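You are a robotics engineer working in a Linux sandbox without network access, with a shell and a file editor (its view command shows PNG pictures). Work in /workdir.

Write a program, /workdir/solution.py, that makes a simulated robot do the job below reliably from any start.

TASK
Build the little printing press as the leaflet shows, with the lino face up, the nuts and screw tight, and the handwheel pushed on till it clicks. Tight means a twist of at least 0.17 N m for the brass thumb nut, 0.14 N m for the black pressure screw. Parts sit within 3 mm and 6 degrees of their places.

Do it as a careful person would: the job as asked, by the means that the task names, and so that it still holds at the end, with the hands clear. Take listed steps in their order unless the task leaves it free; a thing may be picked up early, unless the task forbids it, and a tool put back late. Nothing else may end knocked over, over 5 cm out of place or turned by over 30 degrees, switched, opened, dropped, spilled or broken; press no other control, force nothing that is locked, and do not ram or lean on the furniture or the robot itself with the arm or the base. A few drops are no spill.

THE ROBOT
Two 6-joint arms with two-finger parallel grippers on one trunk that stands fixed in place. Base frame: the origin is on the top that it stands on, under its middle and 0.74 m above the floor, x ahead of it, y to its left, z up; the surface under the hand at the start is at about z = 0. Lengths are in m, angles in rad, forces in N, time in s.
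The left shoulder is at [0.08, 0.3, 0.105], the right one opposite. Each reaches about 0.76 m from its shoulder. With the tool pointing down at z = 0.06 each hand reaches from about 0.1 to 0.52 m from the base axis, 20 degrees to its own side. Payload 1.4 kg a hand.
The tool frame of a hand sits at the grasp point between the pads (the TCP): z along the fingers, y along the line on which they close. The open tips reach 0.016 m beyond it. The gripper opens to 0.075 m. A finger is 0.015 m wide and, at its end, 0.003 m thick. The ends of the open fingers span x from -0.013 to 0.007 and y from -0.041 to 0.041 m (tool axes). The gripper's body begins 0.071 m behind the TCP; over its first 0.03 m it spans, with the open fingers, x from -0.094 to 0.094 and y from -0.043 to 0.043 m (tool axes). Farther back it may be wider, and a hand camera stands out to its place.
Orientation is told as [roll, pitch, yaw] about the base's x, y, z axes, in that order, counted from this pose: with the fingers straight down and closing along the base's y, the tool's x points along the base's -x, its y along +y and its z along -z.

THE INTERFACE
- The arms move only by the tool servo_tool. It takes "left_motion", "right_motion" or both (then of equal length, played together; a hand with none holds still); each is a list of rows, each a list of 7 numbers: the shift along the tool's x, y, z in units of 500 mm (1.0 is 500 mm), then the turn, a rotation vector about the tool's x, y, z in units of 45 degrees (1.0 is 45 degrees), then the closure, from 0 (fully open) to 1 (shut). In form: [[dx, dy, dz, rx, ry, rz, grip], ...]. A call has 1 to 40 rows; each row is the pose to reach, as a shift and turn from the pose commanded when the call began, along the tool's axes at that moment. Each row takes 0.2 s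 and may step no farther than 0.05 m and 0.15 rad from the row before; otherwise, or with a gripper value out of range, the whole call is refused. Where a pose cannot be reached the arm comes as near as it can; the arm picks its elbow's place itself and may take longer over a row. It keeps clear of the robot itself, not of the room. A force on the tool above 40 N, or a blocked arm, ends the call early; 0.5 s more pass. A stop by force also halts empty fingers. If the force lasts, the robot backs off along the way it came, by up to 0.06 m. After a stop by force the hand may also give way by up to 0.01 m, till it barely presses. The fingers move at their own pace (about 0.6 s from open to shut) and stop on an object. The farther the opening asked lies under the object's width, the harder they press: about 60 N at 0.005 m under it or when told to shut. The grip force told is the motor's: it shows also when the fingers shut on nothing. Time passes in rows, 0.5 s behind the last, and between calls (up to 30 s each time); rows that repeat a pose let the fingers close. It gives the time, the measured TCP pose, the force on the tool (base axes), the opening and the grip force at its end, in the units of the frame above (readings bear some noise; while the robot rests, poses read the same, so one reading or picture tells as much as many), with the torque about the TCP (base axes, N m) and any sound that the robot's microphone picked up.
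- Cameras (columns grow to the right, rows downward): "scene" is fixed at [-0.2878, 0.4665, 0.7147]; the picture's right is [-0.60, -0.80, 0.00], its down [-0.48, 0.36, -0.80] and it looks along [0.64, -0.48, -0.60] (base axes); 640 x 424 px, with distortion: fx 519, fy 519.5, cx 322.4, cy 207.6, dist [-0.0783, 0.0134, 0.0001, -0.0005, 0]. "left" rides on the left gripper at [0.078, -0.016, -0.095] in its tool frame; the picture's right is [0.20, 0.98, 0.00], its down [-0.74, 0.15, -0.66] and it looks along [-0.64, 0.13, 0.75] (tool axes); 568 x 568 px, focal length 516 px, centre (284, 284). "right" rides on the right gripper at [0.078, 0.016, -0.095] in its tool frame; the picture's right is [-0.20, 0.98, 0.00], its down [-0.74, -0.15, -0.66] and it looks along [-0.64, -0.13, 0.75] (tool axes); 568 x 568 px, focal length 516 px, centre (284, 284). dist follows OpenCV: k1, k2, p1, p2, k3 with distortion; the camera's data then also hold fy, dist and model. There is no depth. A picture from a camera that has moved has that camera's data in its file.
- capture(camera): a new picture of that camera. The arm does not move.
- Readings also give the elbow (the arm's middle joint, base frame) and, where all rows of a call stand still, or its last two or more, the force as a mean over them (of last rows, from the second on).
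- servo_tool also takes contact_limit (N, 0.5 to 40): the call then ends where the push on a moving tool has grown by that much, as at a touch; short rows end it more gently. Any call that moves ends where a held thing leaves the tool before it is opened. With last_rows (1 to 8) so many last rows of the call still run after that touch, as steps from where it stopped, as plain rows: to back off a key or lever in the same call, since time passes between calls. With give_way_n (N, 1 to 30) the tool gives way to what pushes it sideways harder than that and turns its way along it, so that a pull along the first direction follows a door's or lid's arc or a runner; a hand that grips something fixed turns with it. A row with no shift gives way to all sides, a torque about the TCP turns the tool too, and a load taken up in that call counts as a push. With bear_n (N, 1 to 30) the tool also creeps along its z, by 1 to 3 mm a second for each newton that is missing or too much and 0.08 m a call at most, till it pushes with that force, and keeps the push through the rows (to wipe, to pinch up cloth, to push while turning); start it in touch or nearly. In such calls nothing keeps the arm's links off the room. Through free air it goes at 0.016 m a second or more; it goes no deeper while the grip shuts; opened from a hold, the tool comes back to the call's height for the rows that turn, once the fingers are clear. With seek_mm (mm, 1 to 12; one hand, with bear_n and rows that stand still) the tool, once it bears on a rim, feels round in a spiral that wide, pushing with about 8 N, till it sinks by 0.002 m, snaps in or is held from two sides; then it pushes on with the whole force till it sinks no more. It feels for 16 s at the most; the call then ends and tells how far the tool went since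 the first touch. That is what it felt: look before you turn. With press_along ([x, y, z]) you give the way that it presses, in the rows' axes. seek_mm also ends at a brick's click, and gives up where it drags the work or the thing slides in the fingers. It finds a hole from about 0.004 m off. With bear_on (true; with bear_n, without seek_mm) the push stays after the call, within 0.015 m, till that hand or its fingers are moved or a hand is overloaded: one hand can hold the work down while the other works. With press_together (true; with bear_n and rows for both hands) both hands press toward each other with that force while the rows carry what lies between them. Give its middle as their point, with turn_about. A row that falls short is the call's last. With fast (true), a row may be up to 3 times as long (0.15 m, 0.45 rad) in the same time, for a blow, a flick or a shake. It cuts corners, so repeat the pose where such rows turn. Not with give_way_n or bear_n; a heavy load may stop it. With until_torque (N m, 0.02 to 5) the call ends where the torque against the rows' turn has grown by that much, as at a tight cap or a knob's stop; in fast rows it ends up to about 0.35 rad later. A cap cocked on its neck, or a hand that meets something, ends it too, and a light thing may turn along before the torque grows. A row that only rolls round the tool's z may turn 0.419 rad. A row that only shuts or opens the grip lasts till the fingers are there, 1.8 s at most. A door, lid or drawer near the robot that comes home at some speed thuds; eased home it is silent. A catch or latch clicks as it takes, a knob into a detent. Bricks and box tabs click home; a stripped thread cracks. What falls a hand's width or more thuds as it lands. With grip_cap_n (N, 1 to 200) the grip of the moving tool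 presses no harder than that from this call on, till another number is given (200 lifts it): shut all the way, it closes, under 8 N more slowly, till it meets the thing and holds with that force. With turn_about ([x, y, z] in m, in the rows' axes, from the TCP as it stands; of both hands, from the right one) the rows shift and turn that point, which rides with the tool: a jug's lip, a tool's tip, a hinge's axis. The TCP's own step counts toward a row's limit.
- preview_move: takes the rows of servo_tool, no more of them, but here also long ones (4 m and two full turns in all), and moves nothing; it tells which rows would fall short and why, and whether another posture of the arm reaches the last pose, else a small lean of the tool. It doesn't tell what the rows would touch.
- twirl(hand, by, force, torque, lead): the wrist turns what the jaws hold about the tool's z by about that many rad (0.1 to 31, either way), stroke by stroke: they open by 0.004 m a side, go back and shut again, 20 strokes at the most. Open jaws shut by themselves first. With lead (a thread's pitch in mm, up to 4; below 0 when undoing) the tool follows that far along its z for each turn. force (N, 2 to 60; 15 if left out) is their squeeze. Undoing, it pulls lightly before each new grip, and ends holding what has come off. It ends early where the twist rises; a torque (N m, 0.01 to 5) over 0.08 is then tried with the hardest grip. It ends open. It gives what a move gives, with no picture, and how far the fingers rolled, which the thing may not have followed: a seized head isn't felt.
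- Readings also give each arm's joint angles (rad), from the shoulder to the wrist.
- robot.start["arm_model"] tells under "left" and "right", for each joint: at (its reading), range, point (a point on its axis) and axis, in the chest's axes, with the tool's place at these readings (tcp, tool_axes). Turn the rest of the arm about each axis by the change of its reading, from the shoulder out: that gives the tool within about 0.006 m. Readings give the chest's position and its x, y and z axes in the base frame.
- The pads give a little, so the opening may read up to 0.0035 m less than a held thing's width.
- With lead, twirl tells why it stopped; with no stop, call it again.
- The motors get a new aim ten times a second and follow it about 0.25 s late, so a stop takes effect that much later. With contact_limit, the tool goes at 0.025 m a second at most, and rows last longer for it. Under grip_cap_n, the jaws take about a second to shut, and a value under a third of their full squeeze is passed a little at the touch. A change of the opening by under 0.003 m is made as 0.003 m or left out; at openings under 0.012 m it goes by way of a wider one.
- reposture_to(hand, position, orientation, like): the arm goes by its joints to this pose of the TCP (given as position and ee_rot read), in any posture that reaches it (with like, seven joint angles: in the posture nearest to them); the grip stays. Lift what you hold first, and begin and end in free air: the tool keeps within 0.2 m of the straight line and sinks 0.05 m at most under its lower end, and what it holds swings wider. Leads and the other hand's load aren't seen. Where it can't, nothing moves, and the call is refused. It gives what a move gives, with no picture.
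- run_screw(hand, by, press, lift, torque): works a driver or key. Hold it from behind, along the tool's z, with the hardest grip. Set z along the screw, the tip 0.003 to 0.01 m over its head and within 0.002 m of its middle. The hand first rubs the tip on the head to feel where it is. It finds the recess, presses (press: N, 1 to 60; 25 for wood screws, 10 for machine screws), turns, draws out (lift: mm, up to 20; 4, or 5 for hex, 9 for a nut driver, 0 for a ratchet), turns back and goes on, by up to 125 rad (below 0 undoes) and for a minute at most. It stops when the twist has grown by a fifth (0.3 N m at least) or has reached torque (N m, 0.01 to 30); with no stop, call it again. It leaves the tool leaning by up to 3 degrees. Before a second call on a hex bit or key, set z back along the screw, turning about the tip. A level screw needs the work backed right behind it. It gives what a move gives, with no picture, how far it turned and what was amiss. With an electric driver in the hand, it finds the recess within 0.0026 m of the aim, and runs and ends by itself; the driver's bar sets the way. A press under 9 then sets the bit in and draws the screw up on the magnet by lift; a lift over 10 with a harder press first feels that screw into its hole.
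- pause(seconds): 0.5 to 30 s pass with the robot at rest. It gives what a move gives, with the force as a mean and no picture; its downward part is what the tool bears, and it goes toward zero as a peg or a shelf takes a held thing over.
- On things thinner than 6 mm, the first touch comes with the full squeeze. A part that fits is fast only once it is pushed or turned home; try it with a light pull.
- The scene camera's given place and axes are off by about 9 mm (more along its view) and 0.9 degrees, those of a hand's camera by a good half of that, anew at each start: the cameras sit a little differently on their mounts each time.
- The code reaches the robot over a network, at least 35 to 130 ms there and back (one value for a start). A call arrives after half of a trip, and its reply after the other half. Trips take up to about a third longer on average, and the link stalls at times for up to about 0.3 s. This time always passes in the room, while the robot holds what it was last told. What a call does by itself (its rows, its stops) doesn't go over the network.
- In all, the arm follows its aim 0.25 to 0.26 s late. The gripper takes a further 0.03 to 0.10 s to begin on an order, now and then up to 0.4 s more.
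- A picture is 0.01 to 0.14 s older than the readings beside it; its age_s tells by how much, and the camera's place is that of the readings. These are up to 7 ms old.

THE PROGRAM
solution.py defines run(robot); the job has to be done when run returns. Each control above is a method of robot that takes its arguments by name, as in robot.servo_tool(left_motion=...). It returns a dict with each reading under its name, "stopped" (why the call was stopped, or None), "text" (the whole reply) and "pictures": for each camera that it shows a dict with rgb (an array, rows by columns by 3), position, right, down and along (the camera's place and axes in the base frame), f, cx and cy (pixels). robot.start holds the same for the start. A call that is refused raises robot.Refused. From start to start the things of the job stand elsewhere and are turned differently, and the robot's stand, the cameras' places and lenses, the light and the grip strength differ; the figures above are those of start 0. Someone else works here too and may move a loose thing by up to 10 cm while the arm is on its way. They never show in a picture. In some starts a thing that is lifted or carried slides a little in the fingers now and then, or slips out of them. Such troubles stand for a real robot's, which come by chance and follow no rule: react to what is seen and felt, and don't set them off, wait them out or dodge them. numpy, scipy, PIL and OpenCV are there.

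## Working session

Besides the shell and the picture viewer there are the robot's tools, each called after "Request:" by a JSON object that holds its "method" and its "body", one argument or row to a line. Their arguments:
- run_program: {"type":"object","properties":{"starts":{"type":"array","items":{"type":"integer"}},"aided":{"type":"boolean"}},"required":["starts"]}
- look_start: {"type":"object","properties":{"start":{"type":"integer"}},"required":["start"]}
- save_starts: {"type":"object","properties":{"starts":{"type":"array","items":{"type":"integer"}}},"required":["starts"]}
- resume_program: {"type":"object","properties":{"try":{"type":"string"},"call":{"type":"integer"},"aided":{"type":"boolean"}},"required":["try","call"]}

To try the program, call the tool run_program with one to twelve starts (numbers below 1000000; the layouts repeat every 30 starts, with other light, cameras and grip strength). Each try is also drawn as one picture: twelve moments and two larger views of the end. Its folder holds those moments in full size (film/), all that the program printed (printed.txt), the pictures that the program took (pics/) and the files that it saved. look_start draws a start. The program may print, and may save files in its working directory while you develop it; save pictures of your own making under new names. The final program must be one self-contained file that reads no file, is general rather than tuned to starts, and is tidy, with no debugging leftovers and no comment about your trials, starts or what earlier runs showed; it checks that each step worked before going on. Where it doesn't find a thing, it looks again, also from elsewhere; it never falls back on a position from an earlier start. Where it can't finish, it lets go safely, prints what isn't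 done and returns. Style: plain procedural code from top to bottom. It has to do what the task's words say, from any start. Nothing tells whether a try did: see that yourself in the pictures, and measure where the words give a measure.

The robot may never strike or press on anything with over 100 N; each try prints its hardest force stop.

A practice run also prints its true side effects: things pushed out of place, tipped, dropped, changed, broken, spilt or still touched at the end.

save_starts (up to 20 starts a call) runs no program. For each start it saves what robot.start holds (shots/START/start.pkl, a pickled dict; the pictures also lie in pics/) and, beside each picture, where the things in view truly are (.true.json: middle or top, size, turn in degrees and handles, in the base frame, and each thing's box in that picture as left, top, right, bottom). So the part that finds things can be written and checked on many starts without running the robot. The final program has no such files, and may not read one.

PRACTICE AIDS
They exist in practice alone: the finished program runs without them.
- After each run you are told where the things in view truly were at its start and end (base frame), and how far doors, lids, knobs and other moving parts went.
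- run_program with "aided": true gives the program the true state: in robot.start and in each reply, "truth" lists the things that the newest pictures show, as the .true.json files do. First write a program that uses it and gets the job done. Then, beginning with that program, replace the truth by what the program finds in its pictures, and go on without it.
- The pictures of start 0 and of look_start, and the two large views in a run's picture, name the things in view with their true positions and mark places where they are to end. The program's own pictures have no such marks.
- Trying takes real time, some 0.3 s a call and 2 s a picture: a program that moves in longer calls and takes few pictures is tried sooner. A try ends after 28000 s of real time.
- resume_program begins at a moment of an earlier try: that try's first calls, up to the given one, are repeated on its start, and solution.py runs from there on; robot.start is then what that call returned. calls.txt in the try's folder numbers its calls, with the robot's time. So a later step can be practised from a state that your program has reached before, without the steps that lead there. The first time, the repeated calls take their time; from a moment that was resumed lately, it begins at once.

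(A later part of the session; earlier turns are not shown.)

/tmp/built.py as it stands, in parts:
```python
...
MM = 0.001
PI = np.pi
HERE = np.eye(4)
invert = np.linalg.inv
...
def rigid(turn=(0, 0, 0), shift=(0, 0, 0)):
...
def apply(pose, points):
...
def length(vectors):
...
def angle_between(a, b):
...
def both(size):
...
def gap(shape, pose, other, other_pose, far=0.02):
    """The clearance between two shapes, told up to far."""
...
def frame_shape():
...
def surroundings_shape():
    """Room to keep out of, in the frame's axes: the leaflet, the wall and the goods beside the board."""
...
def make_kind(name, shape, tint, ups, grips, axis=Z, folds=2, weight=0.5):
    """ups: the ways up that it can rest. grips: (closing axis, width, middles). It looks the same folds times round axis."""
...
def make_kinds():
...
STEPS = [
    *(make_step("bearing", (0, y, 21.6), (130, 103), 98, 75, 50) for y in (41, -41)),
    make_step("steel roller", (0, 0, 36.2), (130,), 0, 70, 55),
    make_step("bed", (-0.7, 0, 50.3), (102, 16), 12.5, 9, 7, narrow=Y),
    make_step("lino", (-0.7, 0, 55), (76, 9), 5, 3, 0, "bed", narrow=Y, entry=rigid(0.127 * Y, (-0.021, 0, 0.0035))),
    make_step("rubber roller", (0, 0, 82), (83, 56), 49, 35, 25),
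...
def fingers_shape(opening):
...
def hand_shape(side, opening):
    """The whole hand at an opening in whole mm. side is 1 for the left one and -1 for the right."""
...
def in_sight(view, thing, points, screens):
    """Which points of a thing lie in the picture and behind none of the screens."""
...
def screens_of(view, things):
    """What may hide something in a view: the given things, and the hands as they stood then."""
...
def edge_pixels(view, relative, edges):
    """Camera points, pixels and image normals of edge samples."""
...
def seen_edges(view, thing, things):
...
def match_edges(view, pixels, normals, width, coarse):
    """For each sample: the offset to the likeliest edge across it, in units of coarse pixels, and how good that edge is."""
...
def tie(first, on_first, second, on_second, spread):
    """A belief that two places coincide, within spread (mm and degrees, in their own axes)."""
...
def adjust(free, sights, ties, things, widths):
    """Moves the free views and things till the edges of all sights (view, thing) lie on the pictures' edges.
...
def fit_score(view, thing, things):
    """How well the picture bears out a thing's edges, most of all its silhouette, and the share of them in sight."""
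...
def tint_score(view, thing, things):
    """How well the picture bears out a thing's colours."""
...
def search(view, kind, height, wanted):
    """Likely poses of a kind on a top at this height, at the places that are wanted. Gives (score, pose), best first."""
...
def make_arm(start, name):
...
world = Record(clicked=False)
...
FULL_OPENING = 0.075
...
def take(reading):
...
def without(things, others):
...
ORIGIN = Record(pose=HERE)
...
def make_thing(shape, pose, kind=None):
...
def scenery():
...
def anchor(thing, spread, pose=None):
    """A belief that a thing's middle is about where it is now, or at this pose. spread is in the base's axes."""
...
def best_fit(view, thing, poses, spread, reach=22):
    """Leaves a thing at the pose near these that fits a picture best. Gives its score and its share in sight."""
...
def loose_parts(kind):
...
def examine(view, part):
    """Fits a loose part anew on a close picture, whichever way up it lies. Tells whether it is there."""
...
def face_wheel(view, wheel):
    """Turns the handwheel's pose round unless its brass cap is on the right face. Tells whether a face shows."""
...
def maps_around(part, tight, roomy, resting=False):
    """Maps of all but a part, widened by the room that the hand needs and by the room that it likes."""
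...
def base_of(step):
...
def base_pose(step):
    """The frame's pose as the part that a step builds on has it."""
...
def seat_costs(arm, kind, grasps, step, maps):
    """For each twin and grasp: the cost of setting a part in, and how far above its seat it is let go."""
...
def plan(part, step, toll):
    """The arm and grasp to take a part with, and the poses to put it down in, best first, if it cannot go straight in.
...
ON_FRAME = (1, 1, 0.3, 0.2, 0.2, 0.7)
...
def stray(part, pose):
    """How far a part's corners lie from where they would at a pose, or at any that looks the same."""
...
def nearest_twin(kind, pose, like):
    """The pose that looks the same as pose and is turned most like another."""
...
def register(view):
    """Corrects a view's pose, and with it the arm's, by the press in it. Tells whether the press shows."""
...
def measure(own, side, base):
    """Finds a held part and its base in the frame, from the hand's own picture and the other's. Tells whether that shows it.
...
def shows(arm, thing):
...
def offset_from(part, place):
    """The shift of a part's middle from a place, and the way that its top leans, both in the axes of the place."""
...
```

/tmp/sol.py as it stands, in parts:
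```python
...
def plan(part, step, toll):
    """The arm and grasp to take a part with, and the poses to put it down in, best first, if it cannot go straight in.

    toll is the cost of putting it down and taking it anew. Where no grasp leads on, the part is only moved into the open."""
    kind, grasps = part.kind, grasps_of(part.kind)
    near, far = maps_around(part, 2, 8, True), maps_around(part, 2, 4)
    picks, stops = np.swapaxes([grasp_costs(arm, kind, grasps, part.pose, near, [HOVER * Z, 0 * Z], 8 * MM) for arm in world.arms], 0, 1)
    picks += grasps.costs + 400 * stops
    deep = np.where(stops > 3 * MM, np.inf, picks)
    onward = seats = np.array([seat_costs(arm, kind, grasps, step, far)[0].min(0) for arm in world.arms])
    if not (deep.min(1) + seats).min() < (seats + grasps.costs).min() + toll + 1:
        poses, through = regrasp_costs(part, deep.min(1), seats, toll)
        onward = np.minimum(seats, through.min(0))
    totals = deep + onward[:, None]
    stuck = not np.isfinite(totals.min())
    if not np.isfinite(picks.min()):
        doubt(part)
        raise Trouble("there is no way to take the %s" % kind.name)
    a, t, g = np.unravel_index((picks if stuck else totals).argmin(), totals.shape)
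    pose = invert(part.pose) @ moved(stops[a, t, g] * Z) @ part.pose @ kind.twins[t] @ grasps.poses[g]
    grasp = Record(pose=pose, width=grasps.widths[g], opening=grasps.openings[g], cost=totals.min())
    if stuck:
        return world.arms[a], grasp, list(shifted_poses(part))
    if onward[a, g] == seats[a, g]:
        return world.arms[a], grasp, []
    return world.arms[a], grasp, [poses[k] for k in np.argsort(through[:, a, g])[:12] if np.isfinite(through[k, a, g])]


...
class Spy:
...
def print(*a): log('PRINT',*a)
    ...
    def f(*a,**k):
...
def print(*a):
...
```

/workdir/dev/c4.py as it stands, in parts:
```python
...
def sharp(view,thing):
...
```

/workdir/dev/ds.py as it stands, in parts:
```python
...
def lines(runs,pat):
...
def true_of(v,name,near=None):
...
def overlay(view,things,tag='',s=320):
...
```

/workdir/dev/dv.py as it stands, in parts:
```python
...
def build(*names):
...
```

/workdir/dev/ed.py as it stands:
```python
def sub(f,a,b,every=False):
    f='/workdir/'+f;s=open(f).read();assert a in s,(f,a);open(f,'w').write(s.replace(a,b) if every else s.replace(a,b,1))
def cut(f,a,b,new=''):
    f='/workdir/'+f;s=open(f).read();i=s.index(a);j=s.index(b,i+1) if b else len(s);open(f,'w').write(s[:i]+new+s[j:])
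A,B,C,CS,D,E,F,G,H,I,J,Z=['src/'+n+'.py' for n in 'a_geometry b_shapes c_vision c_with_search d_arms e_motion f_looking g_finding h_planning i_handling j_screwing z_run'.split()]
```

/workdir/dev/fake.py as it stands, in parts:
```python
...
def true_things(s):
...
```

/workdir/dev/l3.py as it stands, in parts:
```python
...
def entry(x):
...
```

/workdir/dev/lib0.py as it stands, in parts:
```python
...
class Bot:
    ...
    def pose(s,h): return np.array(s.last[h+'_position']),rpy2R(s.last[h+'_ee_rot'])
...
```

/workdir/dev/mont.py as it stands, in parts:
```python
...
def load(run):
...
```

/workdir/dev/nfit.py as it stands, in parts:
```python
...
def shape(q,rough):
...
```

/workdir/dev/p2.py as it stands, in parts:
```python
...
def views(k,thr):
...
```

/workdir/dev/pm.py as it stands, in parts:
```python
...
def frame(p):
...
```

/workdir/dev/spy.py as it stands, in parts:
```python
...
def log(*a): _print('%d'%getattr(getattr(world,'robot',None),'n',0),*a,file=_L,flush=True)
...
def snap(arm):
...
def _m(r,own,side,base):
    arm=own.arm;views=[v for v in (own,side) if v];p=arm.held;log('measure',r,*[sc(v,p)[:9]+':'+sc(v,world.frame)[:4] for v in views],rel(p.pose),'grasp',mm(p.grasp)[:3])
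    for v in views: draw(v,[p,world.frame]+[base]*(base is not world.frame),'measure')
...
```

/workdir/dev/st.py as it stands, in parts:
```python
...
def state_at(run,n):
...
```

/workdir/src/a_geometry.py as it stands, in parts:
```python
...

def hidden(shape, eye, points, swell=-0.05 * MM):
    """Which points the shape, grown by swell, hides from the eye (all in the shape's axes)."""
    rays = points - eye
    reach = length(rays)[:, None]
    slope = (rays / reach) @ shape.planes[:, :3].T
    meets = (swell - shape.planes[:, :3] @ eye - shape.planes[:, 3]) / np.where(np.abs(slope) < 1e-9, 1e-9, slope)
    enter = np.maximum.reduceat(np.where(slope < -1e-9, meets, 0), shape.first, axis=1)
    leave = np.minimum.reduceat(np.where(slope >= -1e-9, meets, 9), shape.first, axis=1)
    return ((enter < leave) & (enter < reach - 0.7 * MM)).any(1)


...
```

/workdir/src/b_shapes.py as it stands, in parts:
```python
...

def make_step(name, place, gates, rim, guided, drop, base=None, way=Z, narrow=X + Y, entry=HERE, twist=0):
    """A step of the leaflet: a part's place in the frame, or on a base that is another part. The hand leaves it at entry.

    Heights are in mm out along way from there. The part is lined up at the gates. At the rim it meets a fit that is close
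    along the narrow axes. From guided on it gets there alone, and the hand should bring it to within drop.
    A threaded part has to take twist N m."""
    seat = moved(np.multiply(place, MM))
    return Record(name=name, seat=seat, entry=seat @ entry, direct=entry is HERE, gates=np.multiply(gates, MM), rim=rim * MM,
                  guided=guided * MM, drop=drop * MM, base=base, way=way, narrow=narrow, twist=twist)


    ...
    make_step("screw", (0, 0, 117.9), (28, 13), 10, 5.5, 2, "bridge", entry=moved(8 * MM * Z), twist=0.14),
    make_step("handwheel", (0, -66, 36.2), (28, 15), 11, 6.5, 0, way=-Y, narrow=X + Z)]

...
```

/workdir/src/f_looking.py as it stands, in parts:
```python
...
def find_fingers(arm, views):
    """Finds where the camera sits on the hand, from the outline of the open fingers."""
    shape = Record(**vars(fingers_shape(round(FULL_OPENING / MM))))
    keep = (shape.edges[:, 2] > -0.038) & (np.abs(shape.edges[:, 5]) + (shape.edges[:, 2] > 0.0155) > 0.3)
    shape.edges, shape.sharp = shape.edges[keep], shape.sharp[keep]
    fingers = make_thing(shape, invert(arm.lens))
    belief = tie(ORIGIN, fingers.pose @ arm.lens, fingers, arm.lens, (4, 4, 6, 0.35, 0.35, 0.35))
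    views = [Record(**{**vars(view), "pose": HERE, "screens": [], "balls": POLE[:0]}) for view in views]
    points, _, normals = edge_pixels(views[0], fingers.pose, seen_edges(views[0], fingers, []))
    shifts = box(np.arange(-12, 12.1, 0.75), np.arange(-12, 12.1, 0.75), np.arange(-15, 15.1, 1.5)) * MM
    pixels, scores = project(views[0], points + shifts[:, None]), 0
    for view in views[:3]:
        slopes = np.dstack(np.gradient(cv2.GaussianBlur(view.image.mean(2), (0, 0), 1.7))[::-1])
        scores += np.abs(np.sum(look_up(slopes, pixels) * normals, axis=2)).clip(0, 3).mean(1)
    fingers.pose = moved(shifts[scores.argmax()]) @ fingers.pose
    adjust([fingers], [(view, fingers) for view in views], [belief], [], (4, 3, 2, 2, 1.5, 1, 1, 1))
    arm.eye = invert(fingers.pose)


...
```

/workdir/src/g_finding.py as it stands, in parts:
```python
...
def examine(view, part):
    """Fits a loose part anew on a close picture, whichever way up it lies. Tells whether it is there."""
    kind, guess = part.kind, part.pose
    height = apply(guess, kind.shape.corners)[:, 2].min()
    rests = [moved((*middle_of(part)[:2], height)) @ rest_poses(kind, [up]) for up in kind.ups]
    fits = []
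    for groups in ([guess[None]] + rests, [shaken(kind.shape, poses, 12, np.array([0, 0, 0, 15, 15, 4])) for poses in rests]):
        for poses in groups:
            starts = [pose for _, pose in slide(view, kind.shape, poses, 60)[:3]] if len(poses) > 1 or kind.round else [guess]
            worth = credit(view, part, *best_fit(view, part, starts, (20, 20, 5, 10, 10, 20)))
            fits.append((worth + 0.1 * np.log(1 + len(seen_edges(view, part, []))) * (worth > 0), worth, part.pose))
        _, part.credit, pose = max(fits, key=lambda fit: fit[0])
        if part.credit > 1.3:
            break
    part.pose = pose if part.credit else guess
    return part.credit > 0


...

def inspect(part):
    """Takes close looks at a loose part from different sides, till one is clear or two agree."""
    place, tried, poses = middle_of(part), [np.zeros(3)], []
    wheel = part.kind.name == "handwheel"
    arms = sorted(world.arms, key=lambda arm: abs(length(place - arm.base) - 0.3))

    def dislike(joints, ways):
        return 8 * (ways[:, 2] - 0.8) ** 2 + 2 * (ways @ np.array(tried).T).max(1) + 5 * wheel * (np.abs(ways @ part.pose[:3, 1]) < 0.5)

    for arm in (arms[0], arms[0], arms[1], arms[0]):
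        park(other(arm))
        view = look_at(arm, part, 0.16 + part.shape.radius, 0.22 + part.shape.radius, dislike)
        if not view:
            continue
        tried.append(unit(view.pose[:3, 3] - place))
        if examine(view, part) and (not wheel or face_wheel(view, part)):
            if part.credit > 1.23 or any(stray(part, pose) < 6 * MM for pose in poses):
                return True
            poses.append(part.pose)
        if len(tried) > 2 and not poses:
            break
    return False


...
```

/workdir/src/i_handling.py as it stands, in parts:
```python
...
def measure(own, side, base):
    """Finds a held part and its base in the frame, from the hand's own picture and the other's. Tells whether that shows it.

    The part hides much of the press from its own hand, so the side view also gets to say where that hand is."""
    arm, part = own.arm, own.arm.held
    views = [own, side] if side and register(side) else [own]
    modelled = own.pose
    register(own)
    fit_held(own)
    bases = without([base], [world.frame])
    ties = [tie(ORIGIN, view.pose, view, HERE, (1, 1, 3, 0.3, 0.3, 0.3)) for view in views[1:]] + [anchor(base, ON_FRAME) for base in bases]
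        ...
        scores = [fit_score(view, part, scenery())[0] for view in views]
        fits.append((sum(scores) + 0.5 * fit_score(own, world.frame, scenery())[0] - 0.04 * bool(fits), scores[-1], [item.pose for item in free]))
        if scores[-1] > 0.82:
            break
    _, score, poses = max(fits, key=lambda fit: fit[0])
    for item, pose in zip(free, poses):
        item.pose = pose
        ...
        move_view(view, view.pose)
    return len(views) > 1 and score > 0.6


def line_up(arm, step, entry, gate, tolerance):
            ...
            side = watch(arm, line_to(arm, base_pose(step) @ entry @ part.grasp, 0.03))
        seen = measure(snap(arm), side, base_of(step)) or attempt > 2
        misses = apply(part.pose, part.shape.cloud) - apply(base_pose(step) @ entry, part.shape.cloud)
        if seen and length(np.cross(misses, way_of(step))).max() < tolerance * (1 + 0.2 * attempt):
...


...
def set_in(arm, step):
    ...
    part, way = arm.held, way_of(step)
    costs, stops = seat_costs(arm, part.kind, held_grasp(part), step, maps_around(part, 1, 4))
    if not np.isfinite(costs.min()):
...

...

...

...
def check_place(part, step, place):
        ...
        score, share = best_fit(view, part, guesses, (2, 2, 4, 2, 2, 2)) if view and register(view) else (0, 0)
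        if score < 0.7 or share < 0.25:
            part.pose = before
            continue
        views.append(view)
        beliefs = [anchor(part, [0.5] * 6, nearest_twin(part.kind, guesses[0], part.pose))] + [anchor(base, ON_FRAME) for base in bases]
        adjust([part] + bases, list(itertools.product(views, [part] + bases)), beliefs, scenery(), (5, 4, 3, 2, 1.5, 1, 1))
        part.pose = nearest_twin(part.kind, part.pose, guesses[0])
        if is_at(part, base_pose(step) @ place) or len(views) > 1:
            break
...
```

View /workdir/pics/a.png

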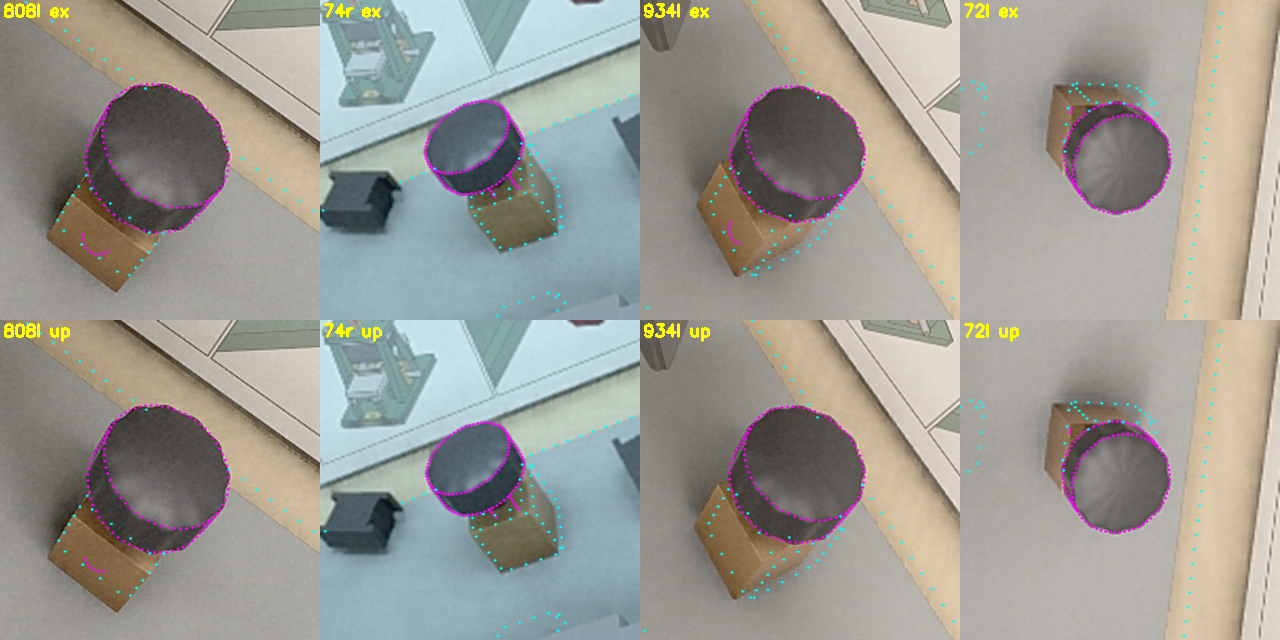

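```bash
cd /workdir/dev; export OMP_NUM_THREADS=1 OPENBLAS_NUM_THREADS=1; python - <<'E'
from ds import *
import collections
d=collections.defaultdict(list)
for run,n,k,l in lines(['028','029','030'],'held '): d[STEPS[min(k,13)].name].append((float(l.split()[2]),run,n))
for k,v in d.items(): v.sort();print(k,len(v),' '.join('%.2f(%s:%d)'%x for x in v[:5]),'median %.2f'%v[len(v)//2][0])
print()
d=collections.defaultdict(list)
for run,n,k,l in lines(['028','029','030'],'measure '): d[STEPS[min(k,13)].name].append((float(l.split()[3][:4]),l.split()[2][0],run,n))
for k,v in d.items(): v.sort();print(k,len(v),' '.join('%.2f%s(%s:%d)'%x for x in v[:6]),'median %.2f'%v[len(v)//2][0])
E
W=130 ./lg 030:34 808 900 "held|measure|tap|sunk|seat|PRINT|refit|fingers"; W=130 ./lg 030:48 934 987 "held|measure|sunk|seat|PRINT|refit|fingers"
```

```text
811 refit True 0.89/1.00/0.74 [123.3 164.6 26.8 -1.2 -67.4 -0.9]
813 refit True 0.74/1.00/0.75 [124.4 164.2 26.2 -1 -67.6 -0.7]
815 fingers 0 -> 29.2
817 held 0.55 [4.9 0.5 47.3 0.5 -134 -0.4]
823 measure False 0.63/0.83:0.89 0.48/0.89:0.80 [-2.8 -5.7 152.6 -0.2 1.5 60.8] grasp [9.9 1.1 48.5]
828 measure False 0.52/0.91:0.90 0.49/0.90:0.62 [-1.5 -6.1 156.3 -3.8 5.9 60.1] grasp [9.9 1.3 47.7]
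833 measure False 0.56/0.77:0.81 0.52/0.86:0.71 [3 3 147.3 1.2 -2.2 60.4] grasp [10 1.7 53.4]
838 measure False 0.70/0.81:0.86 0.48/0.97:0.83 [1.4 -1.4 163.8 -0.6 -0.3 59.9] grasp [10 2.4 43.9]
841 measure False 0.67/0.84:0.88 0.52/0.89:0.81 [2 -0.1 140.5 0.7 -0.5 60] grasp [10.1 2.5 42.4]
846 measure False 0.67/0.84:0.86 0.57/0.96:0.72 [1.9 0.6 138.5 0.3 -0.8 60.1] grasp [10 2.7 42.4]
851 measure False 0.66/0.82:0.84 0.56/0.89:0.79 [-2.1 -1.6 138 -1.9 3.7 59.9] grasp [9.9 2.3 44.3]
856 measure False 0.66/0.82:0.87 0.55/0.92:0.77 [1.1 2.5 140 1.3 -2.2 60.2] grasp [10 2.3 44]
858 tap 1.8 [0 0.1 -0] [1.2 3.6 3]
859 sunk [0.3 4.9 -5.5]
876 seat screw True 0.34/0.82/0.00 [0.6 0.2 126.2 -0.1 -0.1 0] [0.8 0.2 0.5]
881 refit False 0.42/0.83/0.02 [0.6 0.2 126.2 -0.1 -0.1 0]
883 PRINT the screw is not seen between the fingers
897 PRINT the screw is not seen in its place
937 refit True 0.98/1.00/0.93 [106.6 177.5 9.3 5.1 -36 39]
939 refit True 1.00/1.00/0.92 [105.6 176.6 7.5 5.2 -33.9 39.3]
941 fingers 0 -> 31.0
943 held 0.94 [1.1 0.3 43 0.2 -142.1 0.2]
949 measure False 0.94/0.91:0.81 0.45/0.83:0.70 [1.5 -1.7 153.9 0.7 2.1 75.6] grasp [1.1 0.6 42.7]
954 measure True 0.94/0.88:0.80 0.69/0.82:0.78 [1.2 0.3 152.8 2.5 -0.3 75.2] grasp [1.1 0.6 43]
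957 measure True 0.93/0.89:0.77 0.70/0.75:0.80 [0.7 0.3 136.2 1 -1.7 75] grasp [1.4 0.5 46.5]
960 sunk [0.5 3.6 -2.8]
964 seat screw True 0.46/0.81/0.31 [0 -0.4 125.4 0.4 0.1 0.1] [-0.1 -0.2 0.5]
968 refit False 0.43/0.83/0.31 [0 -0.4 125.4 0.4 0.1 0.1]
970 PRINT the screw is not seen between the fingers
985 PRINT the screw is not seen in its placeTraceback (most recent call last):
  File "<stdin>", line 4, in <module>
ValueError: could not convert string to float: 'on'
```

```bash
cd /workdir/dev; export OMP_NUM_THREADS=1 OPENBLAS_NUM_THREADS=1; python - <<'E'
from ds import *
import collections
d=collections.defaultdict(list)
for run,n,k,l in lines(['028','029','030'],r'held \d'): d[STEPS[min(k,13)].name].append((float(l.split()[2]),run,n))
for k,v in d.items(): v.sort();print(k,len(v),' '.join('%.2f(%s:%d)'%x for x in v[:4]),'median %.2f'%v[len(v)//2][0])
print()
d=collections.defaultdict(list)
for run,n,k,l in lines(['030'],'measure '): d[STEPS[min(k,13)].name].append((float(l.split()[3][:4]),l.split()[2][0],run[4:],n))
for k,v in d.items(): v.sort();print(k,len(v),' '.join('%.2f%s(%s:%d)'%x for x in v[:4]),'median %.2f'%v[len(v)//2][0],'false',sum(x[1]=='F' for x in v))
print()
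d=collections.defaultdict(list)
for run,n,k,l in lines(['030'],'seat '): d[l.split(' ',2)[2].split(' True')[0].split(' False')[0]].append((float(re.search(r'(\d\.\d\d)/',l)[1]),'TF'['False' in l],run[4:],n))
for k,v in d.items(): v.sort();print(k,len(v),' '.join('%.2f%s(%s:%d)'%x for x in v[:4]),'median %.2f'%v[len(v)//2][0],'false',sum(x[1]=='F' for x in v))
E
```

```text
bearing 71 0.63(028:8:118) 0.68(028:24:314) 0.69(028:17:109) 0.75(028:11:123) median 0.92
steel roller 24 0.74(028:11:360) 0.76(028:11:259) 0.76(029:12:246) 0.77(030:47:154) median 0.85
bed 21 0.86(030:36:263) 0.88(028:20:371) 0.88(030:47:187) 0.89(029:9:206) median 0.95
lino 27 0.76(029:6:608) 0.76(030:35:231) 0.77(029:5:224) 0.79(029:7:246) median 0.90
rubber roller 18 0.75(030:45:461) 0.85(029:9:369) 0.85(030:51:293) 0.86(029:10:314) median 0.89
block 40 0.76(029:12:495) 0.77(029:7:408) 0.79(029:10:384) 0.79(030:51:365) median 0.87
yoke 19 0.67(029:7:488) 0.72(030:47:388) 0.75(030:34:397) 0.78(029:9:477) median 0.80
bridge 17 0.90(030:34:436) 0.96(029:5:444) 0.96(030:51:429) 0.98(029:13:513) median 0.99
nut 25 0.84(030:47:620) 0.87(030:46:459) 0.89(029:7:641) 0.89(030:34:469) median 0.93
screw 14 0.55(030:34:817) 0.76(030:46:834) 0.77(030:34:1090) 0.79(030:48:1046) median 0.90
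handwheel 13 0.66(030:47:962) 0.67(030:48:1256) 0.84(030:51:1140) 0.85(030:45:1334) median 0.88

bearing 54 0.80T(45:218) 0.80T(45:221) 0.82T(47:127) 0.84T(34:151) median 0.90 false 1
steel roller 25 0.73T(47:163) 0.82T(45:339) 0.82T(46:176) 0.83T(35:175) median 0.87 false 0
bed 28 0.79T(47:202) 0.81T(47:194) 0.84T(35:211) 0.84T(36:269) median 0.90 false 0
lino 54 0.63T(47:237) 0.68T(47:234) 0.70T(47:252) 0.77F(47:255) median 0.90 false 15
rubber roller 21 0.68T(47:303) 0.77T(52:296) 0.78T(51:305) 0.79T(34:301) median 0.86 false 0
block 47 0.75T(47:364) 0.75T(48:360) 0.76T(47:367) 0.77T(52:365) median 0.84 false 2
yoke 25 0.68T(47:397) 0.71T(51:408) 0.72T(34:403) 0.74T(34:409) median 0.80 false 0
bridge 19 0.93T(47:426) 0.94T(34:448) 0.95T(34:442) 0.95T(51:439) median 0.97 false 0
nut 43 0.80T(47:627) 0.82T(47:630) 0.87T(34:476) 0.87T(51:644) median 0.92 false 2
screw 49 0.52F(34:828) 0.56F(34:833) 0.63F(34:823) 0.66F(34:851) median 0.89 false 17
handwheel 76 0.42T(45:1362) 0.48T(49:1130) 0.58T(45:1367) 0.61T(47:971) median 0.83 false 10

bearing 20 0.63T(35:109) 0.72T(35:154) 0.72T(52:148) 0.79T(46:154) median 0.89 false 0
steel roller 10 0.50T(36:252) 0.66T(47:175) 0.69T(35:183) 0.73T(51:184) median 0.76 false 0
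bed 27 0.72T(35:219) 0.76T(34:280) 0.76T(47:209) 0.76T(49:1164) median 0.88 false 0
lino 18 0.35T(35:273) 0.38T(47:281) 0.52T(52:273) 0.59T(51:259) median 0.76 false 0
rubber roller 9 0.72T(35:323) 0.80T(47:313) 0.84T(48:336) 0.85T(49:364) median 0.86 false 0
block 18 0.70T(48:503) 0.72T(46:354) 0.74T(34:352) 0.74T(35:360) median 0.80 false 0
yoke 9 0.76T(52:412) 0.84T(47:405) 0.85T(35:464) 0.86T(48:536) median 0.87 false 0
bridge 9 0.88T(47:434) 0.89T(35:495) 0.94T(45:697) 0.95T(46:447) median 0.95 false 0
nut 36 0.78T(47:608) 0.82T(35:529) 0.82T(46:478) 0.82T(47:462) median 0.91 false 0
screw 20 0.34T(34:876) 0.46T(48:964) 0.77T(34:1118) 0.77T(47:811) median 0.93 false 0
```

```bash
cd /workdir/dev; export OMP_NUM_THREADS=1 OPENBLAS_NUM_THREADS=1; cat > y6.py <<'E'
from ds import *
ims=[]
for a in sys.argv[1:]:
    run,n,k=a.rsplit(':',2);v=state_at(run,int(n));step=STEPS[int(k)]
    for p in world.parts:
        if p.state=='fitted': p.step=min((s for s in STEPS if s.name==p.kind.name),key=lambda s:length((world.frame.pose@s.seat-p.pose)[:3,3]))
    part=next(p for p in world.parts if p.state=='set');bases=without([base_of(step)],[world.frame]);place=step.entry if step.twist else step.seat
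    g=[base_pose(step)@place];register(v)
    f=best_fit(v,part,g,(2,2,4,2,2,2));o=offset_from(part,base_pose(step)@place);print(a,step.name,'reg %.2f'%v.score,'free',np.round(f,2),np.round(o[0]*1000,1),np.round(np.degrees(o[1]),1),end=' ');ims.append(overlay(v,[part]+bases,'free',256))
    beliefs=[anchor(part,[0.5]*6,nearest_twin(part.kind,g[0],part.pose))]+[anchor(b,ON_FRAME) for b in bases]
    adjust([part]+bases,list(itertools.product([v],[part]+bases)),beliefs,scenery(),(5,4,3,2,1.5,1,1))
    o=offset_from(part,base_pose(step)@place);print('tied',np.round(fit_score(v,part,scenery()),2),np.round(o[0]*1000,1),np.round(np.degrees(o[1]),1));ims.append(overlay(v,[part]+bases,'tied',256))
cv2.imwrite('/workdir/pics/a.png',np.vstack([np.hstack(ims[0::2]),np.hstack(ims[1::2])])[...,::-1])
E
python y6.py 030:35:273:4 030:47:281:4 030:52:273:4 030:36:252:2 030:34:876:12 030:48:964:12
```

```text
030:35:273:4 lino reg 0.80 free [0.62 0.42] [-19.4   4.3  -0.8] [ 4.2  0.3 -1. ] tied [0.32 0.22] [-0.4 -0.4  0.2] [ 0.   0.  -0.3]
030:47:281:4 lino reg 0.78 free [0.55 0.8 ] [-1.1  0.8  1. ] [-1.6 -0.7  1.6] tied [0.39 0.8 ] [-0.4  0.5 -0.2] [ 0.  -0.1  0.1]
030:52:273:4 lino reg 0.81 free [0.73 0.98] [-2.6  1.1  5.9] [-4.6  2.2 -2. ] tied [0.5  0.95] [ 0.1 -0.6  0.1] [ 0.1 -0.3  0.4]
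030:36:252:2 steel roller reg 0.78 free [0.75 0.78] [ 1.5  1.8 -3.1] [ 0.9  0.  -0. ] tied [0.5  0.78] [-0.1  0.9  0.1] [ 0.1  0.  -0.2]
030:34:876:12 screw reg 0.93 free [0.74 0.76] [  8.    1.9 -10. ] [ 3.5 -2.4 -0. ] tied [0.36 0.82] [-0.1 -0.  -0.2] [-0. -0.  0.]
030:48:964:12 screw reg 0.89 free [0.62 0.81] [ 4.7 -1.8 -7.4] [-3.6  5.1 -0. ] tied [0.44 0.81] [-0.4  0.1 -1. ] [ 0.2 -0.1 -0. ]
```

View /workdir/pics/a.png

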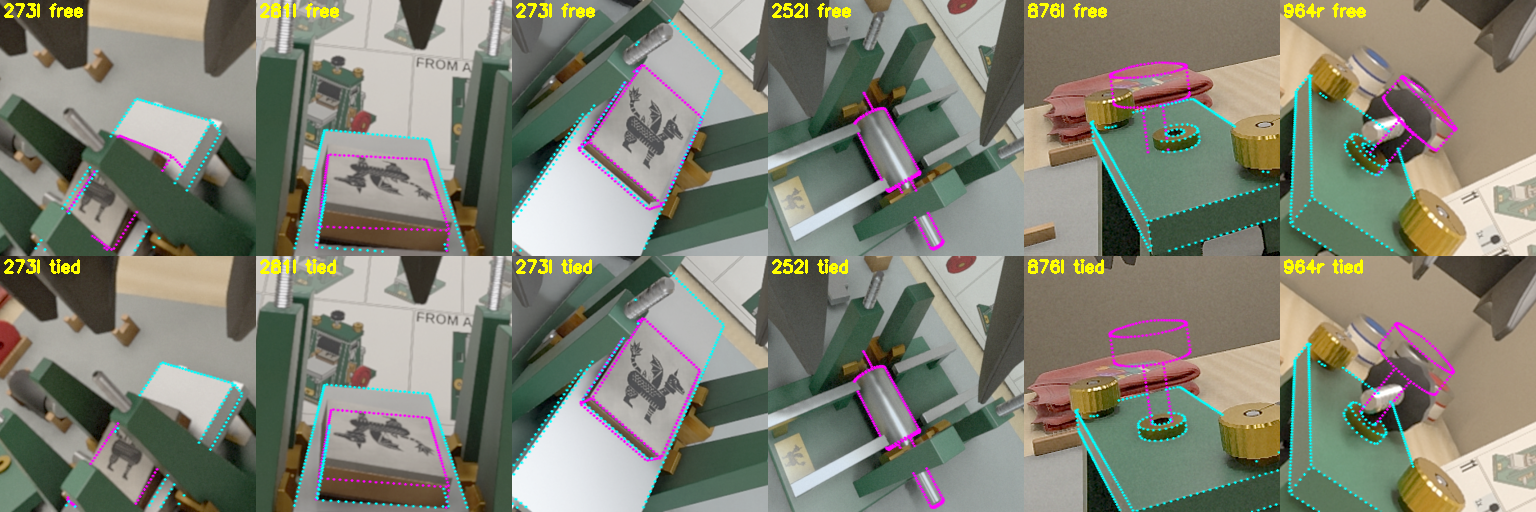

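```bash
cd /workdir/dev; export OMP_NUM_THREADS=1 OPENBLAS_NUM_THREADS=1; python - <<'E'
from ds import *
v=[]
for run,n,k,l in lines(['028','029','030'],'seat '):
    m=re.search(r'(\d\.\d\d)/(\d\.\d\d)/(\d\.\d\d)',l);s,h,t=map(float,m.groups());v.append((s+0.4*t,run,n,l.split(' ',2)[2][:40].split('[')[0]))
v.sort()
for x in v[:16]: print('%.2f'%x[0],*x[1:])
print(len(v))
E
```

```text
0.34 030:34 876 screw True 0.34/0.82/0.00 
0.58 030:48 964 screw True 0.46/0.81/0.31 
0.65 030:35 273 lino True 0.35/0.64/0.75 
0.75 030:47 281 lino True 0.38/0.81/0.93 
0.77 030:36 252 steel roller True 0.50/0.79/0.67 
0.80 029:5 288 lino True 0.52/0.67/0.71 
0.83 029:5 306 lino True 0.57/0.62/0.65 
0.84 030:52 273 lino True 0.52/0.93/0.80 
0.90 029:1 207 steel roller True 0.63/0.73/0.67 
0.91 030:47 175 steel roller True 0.66/0.67/0.63 
0.92 030:46 273 lino True 0.72/0.64/0.49 
0.92 029:4 152 bearing True 0.69/0.48/0.58 
0.92 030:47 268 lino True 0.60/0.70/0.81 
0.93 030:51 259 lino True 0.59/0.64/0.85 
0.94 029:5 176 steel roller True 0.69/0.68/0.62 
0.95 029:10 284 lino True 0.61/0.69/0.84 
294
```

```bash
cd /workdir/dev; export OMP_NUM_THREADS=1 OPENBLAS_NUM_THREADS=1; python - <<'E'
from ed import *
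sub(I,'''        views.append(view)
        beliefs = [anchor(part, [0.5] * 6, nearest_twin(part.kind, guesses[0], part.pose))] + [anchor(base, ON_FRAME) for base in bases]
        adjust([part] + bases, list(itertools.product(views, [part] + bases)), beliefs, scenery(), (5, 4, 3, 2, 1.5, 1, 1))
        part.pose = nearest_twin(part.kind, part.pose, guesses[0])
''','''        views.append(view)
        part.pose = nearest_twin(part.kind, part.pose, guesses[0])
''')
sub(I,'''        if score < 0.7 or share < 0.25:
            part.pose = before
''','''        if score > 0.7 and share > 0.25:
            beliefs = [anchor(part, [0.5] * 6, nearest_twin(part.kind, guesses[0], part.pose))] + [anchor(base, ON_FRAME) for base in bases]
            adjust([part] + bases, list(itertools.product(views + [view], [part] + bases)), beliefs, scenery(), (5, 4, 3, 2, 1.5, 1, 1))
            score = fit_score(view, part, scenery())[0] + 0.4 * tint_score(view, part, scenery())
        if score < 0.7 or share < 0.25:
            part.pose = before
''')
sub(I,'''from the hand's own picture and the other's. Tells whether that shows it.
''','''from the hand's own picture and the other's. Gives its score in both.
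''')
sub(I,'''- 0.04 * bool(fits), scores[-1], [item.pose''','''- 0.04 * bool(fits), scores, [item.pose''')
sub(I,'''    _, score, poses = max(fits, key=lambda fit: fit[0])
    for item''','''    _, scores, poses = max(fits, key=lambda fit: fit[0])
    for item''')
sub(I,'''    return len(views) > 1 and score > 0.6
''','''    return scores[0], sum(scores[1:])
''')
sub(I,'''        seen = measure(snap(arm), side, base_of(step)) or attempt > 2
''','''        own_score, side_score = measure(snap(arm), side, base_of(step))
        seen = side_score > 0.6 or attempt > 2 and own_score > 0.72
''')
sub(G,'''            fits.append((worth + 0.1 * np.log(1 + len(seen_edges(view, part, []))) * (worth > 0), worth, part.pose))
''','''            lean = angle_between(np.array(kind.ups)[:, None], (part.pose @ kind.twins)[:, 2, :3]).min()
            fits.append((worth + (0.1 * np.log(1 + len(seen_edges(view, part, []))) - 0.2 * lean) * (worth > 0), worth, part.pose))
''')
sub('dev/spy.py',"log('measure',r,","log('measure',r[1]>0.6,")
E
cat > y7.py <<'E'
from ds import *
for run,n,k,l in lines(['028','029','030'],'examine steel'):
    if k!=2: continue
    v=state_at(run,n);kind=world.kinds['steel roller'];ps=loose_parts(kind)
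    if not ps: continue
    part=ps[0]
    if not examine(v,part): print(run,n,'none');continue
    t=true_of(v,'steel roller');pose=part.pose;out=[]
    tip=np.array([[0,-70,5],[0,70,5]])*MM
    vis=in_sight(v,part,tip,screens_of(v,scenery()))
    for flip in (0,1):
        part.pose=pose@rigid(flip*PI*Z)
        e=seen_edges(v,part,scenery());e=e[e[:,1]<-0.052]
        if len(e)>3:
            pts,px,nr=edge_pixels(v,invert(v.pose)@part.pose,e);m,w=match_edges(v,px,nr,2,1);h=np.mean(np.minimum(w*(np.abs(m)<1.5)/0.5,1))
        else: h=-1
        out.append('%.2f tip %.2f n%d'%(fit_score(v,part,scenery())[0],h,len(e)))
    part.pose=pose;c=apply(pose,kind.shape.centre)
    print(run,n,'%.2f'%part.credit,vis*1,*out,'d %.0f'%(1000*length(c-np.array(t['centre']))) if t else '',sep=' | ')
E
python y7.py
```

```text
029:1 | 168 | 1.29 | [1 1] | 0.81 tip 0.96 n46 | 0.69 tip 0.18 n46 | d 5
029:10 | 158 | 1.28 | [1 1] | 0.78 tip 0.72 n47 | 0.68 tip 0.12 n45 | d 8
029:12 | 235 | 1.30 | [1 1] | 0.81 tip 0.95 n44 | 0.67 tip 0.11 n47 | d 5
029:13 | 245 | 1.29 | [1 1] | 0.80 tip 0.93 n44 | 0.70 tip 0.13 n37 | d 6
029:14 | 239 | 1.33 | [1 1] | 0.83 tip 0.98 n44 | 0.66 tip 0.10 n48 | d 6
029:4 | 156 | 1.31 | [1 1] | 0.82 tip 0.57 n59 | 0.79 tip 0.15 n41 | d 5
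029:5 | 147 | 1.31 | [1 0] | 0.83 tip 0.59 n36 | 0.87 tip 0.37 n6 | d 15
029:6 | 531 | 1.28 | [1 1] | 0.84 tip 0.67 n40 | 0.79 tip 0.17 n59 | d 16
029:7 | 158 | 1.30 | [1 1] | 0.82 tip 1.00 n44 | 0.64 tip 0.12 n46 | d 7
029:9 | 161 | 1.30 | [1 1] | 0.82 tip 0.99 n46 | 0.68 tip 0.09 n46 | d 5
030:34 | 172 | 1.28 | [1 1] | 0.78 tip 0.86 n44 | 0.62 tip 0.10 n47 | d 8
030:35 | 157 | 1.30 | [1 1] | 0.83 tip 0.94 n42 | 0.69 tip 0.11 n47 | d 15
030:36 | 223 | 1.33 | [1 1] | 0.86 tip 0.95 n44 | 0.69 tip 0.09 n47 | d 20
030:45 | 317 | 1.25 | [1 1] | 0.75 tip 0.80 n37 | 0.64 tip 0.20 n45 | d 17
030:46 | 158 | 1.32 | [1 1] | 0.82 tip 1.00 n44 | 0.66 tip 0.08 n47 | d 3
030:47 | 142 | 1.36 | [1 1] | 0.88 tip 0.70 n48 | 0.77 tip 0.12 n36 | d 9
030:48 | 159 | 1.34 | [1 1] | 0.85 tip 0.77 n60 | 0.75 tip 0.15 n36 | d 12
030:49 | 186 | 1.32 | [1 1] | 0.83 tip 1.00 n46 | 0.66 tip 0.11 n46 | d 10
030:51 | 158 | 1.32 | [1 1] | 0.85 tip 0.96 n43 | 0.71 tip 0.15 n36 | d 6
030:52 | 152 | 1.31 | [1 1] | 0.81 tip 0.93 n44 | 0.65 tip 0.11 n47 | d 4
```

```bash
cd /workdir/dev; export OMP_NUM_THREADS=1 OPENBLAS_NUM_THREADS=1; python - <<'E'
from ed import *
sub(A,'''def hidden(shape''','''def with_edges(shape, keep):
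    """The same shape with only some of its edges."""
    return Record(**{**vars(shape), "edges": shape.edges[keep], "sharp": shape.sharp[keep]})


def hidden(shape''')
cut(F,'    shape = Record(**vars(fingers_shape','    belief = tie(ORIGIN, fingers.pose','''    shape = fingers_shape(round(FULL_OPENING / MM))
    keep = (shape.edges[:, 2] > -0.038) & (np.abs(shape.edges[:, 5]) + (shape.edges[:, 2] > 0.0155) > 0.3)
    fingers = make_thing(with_edges(shape, keep), invert(arm.lens))
''')
sub(G,'''def inspect(part):''','''def face_roller(view, roller):
    """Turns the steel roller's pose round unless the long end of its shaft is on the right side. Tells whether that end shows."""
    end = with_edges(roller.shape, roller.shape.edges[:, 1] < -0.052)
    poses = roller.pose, roller.pose @ rigid(PI * Z)
    scores = [fit_score(view, make_thing(end, pose), without(scenery(), [roller]))[0] for pose in poses]
    roller.pose = poses[np.argmax(scores)]
    return max(scores) > max(0.5, min(scores) + 0.2)


def inspect(part):''')
sub(G,'''    wheel = part.kind.name == "handwheel"
''','''    face = {"handwheel": face_wheel, "steel roller": face_roller}.get(part.kind.name)
''')
sub(G,'''        return 8 * (ways[:, 2] - 0.8) ** 2 + 2 * (ways @ np.array(tried).T).max(1) + 5 * wheel * (np.abs(ways @ part.pose[:3, 1]) < 0.5)
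''','''        edge_on = (np.abs(ways @ part.pose[:3, 1]) < 0.5) & (face is face_wheel)
        return 8 * (ways[:, 2] - 0.8) ** 2 + 2 * (ways @ np.array(tried).T).max(1) + 5 * edge_on
''')
sub(G,'''(not wheel or face_wheel(view, part))''','''(not face or face(view, part))''')
E
cat > y7.py <<'E'
from ds import *
for run,n,k,l in lines(['028','029','030'],'examine steel'):
    if k!=2: continue
    v=state_at(run,n);kind=world.kinds['steel roller'];ps=loose_parts(kind)
    if not ps: continue
    part=ps[0]
    if not examine(v,part): print(run,n,'none');continue
    pose=part.pose;end=with_edges(part.shape,part.shape.edges[:,1]<-0.052)
    s=[fit_score(v,make_thing(end,p),without(scenery(),[part]))[0] for p in (pose,pose@rigid(PI*Z))]
    best_fit(v,part,[pose@rigid(PI*Z)],(20,20,5,10,10,20));w=part.pose
    s+=[fit_score(v,make_thing(end,p),without(scenery(),[part]))[0] for p in (w,w@rigid(PI*Z))]
    print(run,n,np.round(s,2),face_roller(v,part),'%.0f'%(stray(part,pose)*1000),end='; ')
E
python y7.py; cat p9.py
```

```text
029:1 168 [0.94 0.34 0.33 0.63] True 6; 029:10 158 [0.76 0.32 0.39 0.67] True 14; 029:12 235 [0.96 0.23 0.2  0.64] True 5; 029:13 245 [0.91 0.22 0.23 0.63] True 6; 029:14 239 [0.96 0.24 0.13 0.66] True 8; 029:4 156 [0.55 0.32 0.3  0.53] True 3; 029:5 147 [0.61 0.   0.   0.53] True 0; 029:6 531 [0.73 0.29 0.31 0.73] True 0; 029:7 158 [1.   0.26 0.3  0.66] True 9; 029:9 161 [0.92 0.24 0.26 0.54] True 8; 030:34 172 [0.84 0.21 0.25 0.56] True 11; 030:35 157 [0.96 0.31 0.31 0.72] True 7; 030:36 223 [0.94 0.22 0.22 0.62] True 7; 030:45 317 [0.72 0.22 0.31 0.51] True 4; 030:46 158 [1.   0.19 0.18 0.66] True 3; 030:47 142 [0.83 0.16 0.23 0.83] True 3; 030:48 159 [0.82 0.29 0.35 0.63] True 6; 030:49 186 [0.93 0.23 0.35 0.56] True 8; 030:51 158 [0.97 0.21 0.23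 0.72] True 9; 030:52 152 [0.92 0.22 0.18 0.63] True 8; from fake import *
G=build();globals().update(G);K=make_kinds();FR=make_kind('frame',frame_shape(),'green',[Z],[]);SUR=surroundings_shape()
for s in map(int,sys.argv[1].split(',')):
    st=pickle.load(open(f'/workdir/shots/{s}/start.pkl','rb'));world.arms=[make_arm(st,h) for h in('left','right')];take(st);F,P=true_things(s);t0=time.time();world.failures=[];G["doubt"]=lambda p:0
    world.frame=make_thing(FR.shape,F,FR);world.fixtures=[world.frame,make_thing(BOARD,F),make_thing(SUR,F)];world.parts=[make_thing(K[p.kind.name].shape,p.pose,K[p.kind.name]) for p in P];o=[]
    for step in STEPS:
        k=K[step.name];p=[p for p in world.parts if p.kind is k and p.state=='loose'][0];w=''
        for it in range(5):
            try: arm,g,downs=plan(p,step,2.5+it)
            except Trouble: w+='NONE';break
            w+=arm.name[0].upper()
            if downs: p.pose=downs[0];continue
            one=Record(poses=g.pose[None],widths=[g.width],openings=[g.opening]);c,d=seat_costs(arm,k,one,step,maps_around(p,1,4));t=c[:,0].argmin();T=step.entry@k.twins[t]@g.pose
            w+='%.0f/%.0f/%.0f'%(g.cost,np.degrees(np.arccos(-T[2,2])),d[t,0]*1000)+'!'*int(g.width<12)
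            if len(sys.argv)>2: print(k.name,w,'tcp',T[:3,3]*1000,'z',T[:3,2].round(2),'x',T[:3,0].round(2),g.width)
            break
        p.state='fitted';p.step=step;p.pose=F@step.seat;o.append(w)
    print(s,(F[:2,3]*100).round(),*o,'%.0fs'%(time.time()-t0),flush=True)
```

```bash
cd /workdir/dev; export OMP_NUM_THREADS=1 OPENBLAS_NUM_THREADS=1; nproc; python - <<'E'
from ed import *
sub(G,'''    roller.pose = poses[np.argmax(scores)]
''','''    if scores[1] > scores[0]:
        best_fit(view, roller, poses[1:], (20, 20, 5, 10, 10, 20))
''')
sub(B,'entry=HERE, twist=0):','entry=HERE, twist=0, room=2):')
sub(B,'''    A threaded part has to take twist N m."""''','''    A threaded part has to take twist N m. The hand keeps room mm from the press."""''')
sub(B,'narrow=narrow, twist=twist)','narrow=narrow, twist=twist, room=room)')
sub(B,'way=-Y, narrow=X + Z)','way=-Y, narrow=X + Z, room=9)')
sub(H,'maps_around(part, 2, 8, True), maps_around(part, 2, 4)','maps_around(part, 2, 8, True), maps_around(part, step.room, 2 * step.room)')
sub(I,'maps_around(part, 1, 4))','maps_around(part, step.room - 1, 2 * step.room))')
E
cat > p10.py <<'E'
from fake import *
G=build();globals().update(G);K=make_kinds();FR=make_kind('frame',frame_shape(),'green',[Z],[]);SUR=surroundings_shape()
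for s in map(int,sys.argv[1].split(',')):
    o=[]
    for room in (2,6,9):
        st=pickle.load(open(f'/workdir/shots/{s}/start.pkl','rb'));world.arms=[make_arm(st,h) for h in('left','right')];take(st);F,P=true_things(s);t0=time.time();world.failures=[];G["doubt"]=lambda p:0
        world.frame=make_thing(FR.shape,F,FR);world.fixtures=[world.frame,make_thing(BOARD,F),make_thing(SUR,F)];world.parts=[make_thing(K[p.kind.name].shape,p.pose,K[p.kind.name]) for p in P]
        for step in STEPS:
            k=K[step.name];p=[p for p in world.parts if p.kind is k and p.state=='loose'][0];w=''
            if step.name=='handwheel':
              step.room=room
              for it in range(5):
                try: arm,g,downs=plan(p,step,2.5+it)
                except Trouble: w+='NONE';break
                w+=arm.name[0].upper()
                if downs: p.pose=downs[0];continue
                one=Record(poses=g.pose[None],widths=[g.width],openings=[g.opening]);c,d=seat_costs(arm,k,one,step,maps_around(p,room-1,2*room));t=c[:,0].argmin();T=step.entry@k.twins[t]@g.pose
                gp=min(gap(hand_shape(arm.side,int(g.width+7)),F@T,q.shape,q.pose,0.04) for q in [world.frame]+[q for q in world.parts if q is not p])
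                w+=' %.1f w%d gap %.0f z%s'%(g.cost,g.width,gp*1000,T[:3,2].round(1))
                break
              o.append(w)
            p.state='fitted';p.step=step;p.pose=F@step.seat
    print(s,(F[:2,3]*100).round(),*o,sep=' | ',flush=True)
E
cd /tmp/w; for l in 0,1,2,3,4,5,6,7 8,9,10,11,12,13,14,15 16,17,18,19,20,21,22 23,24,25,26,27,28,29; do PYTHONPATH=/workdir/dev python /workdir/dev/p10.py $l > /tmp/p10_$l.txt 2>&1 & done; wait; cat /tmp/p10_*.txt | sort -n | sed 's/  */ /g'
```

```text
1
 from dv import *
 from dv import *
 from dv import *
 from dv import *
 from fake import *
 from fake import *
 from fake import *
 from fake import *
 import numpy as np, cv2
 import numpy as np, cv2
 import numpy as np, cv2
 import numpy as np, cv2
 File "/workdir/dev/dv.py", line 3, in <module>
 File "/workdir/dev/dv.py", line 3, in <module>
 File "/workdir/dev/dv.py", line 3, in <module>
 File "/workdir/dev/dv.py", line 3, in <module>
 File "/workdir/dev/fake.py", line 2, in <module>
 File "/workdir/dev/fake.py", line 2, in <module>
 File "/workdir/dev/fake.py", line 2, in <module>
 File "/workdir/dev/fake.py", line 2, in <module>
 File "/workdir/dev/p10.py", line 1, in <module>
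 File "/workdir/dev/p10.py", line 1, in <module>
 File "/workdir/dev/p10.py", line 1, in <module>
 File "/workdir/dev/p10.py", line 1, in <module>
ModuleNotFoundError: No module named 'cv2'
ModuleNotFoundError: No module named 'cv2'
ModuleNotFoundError: No module named 'cv2'
ModuleNotFoundError: No module named 'cv2'
Traceback (most recent call last):
Traceback (most recent call last):
Traceback (most recent call last):
Traceback (most recent call last):
```

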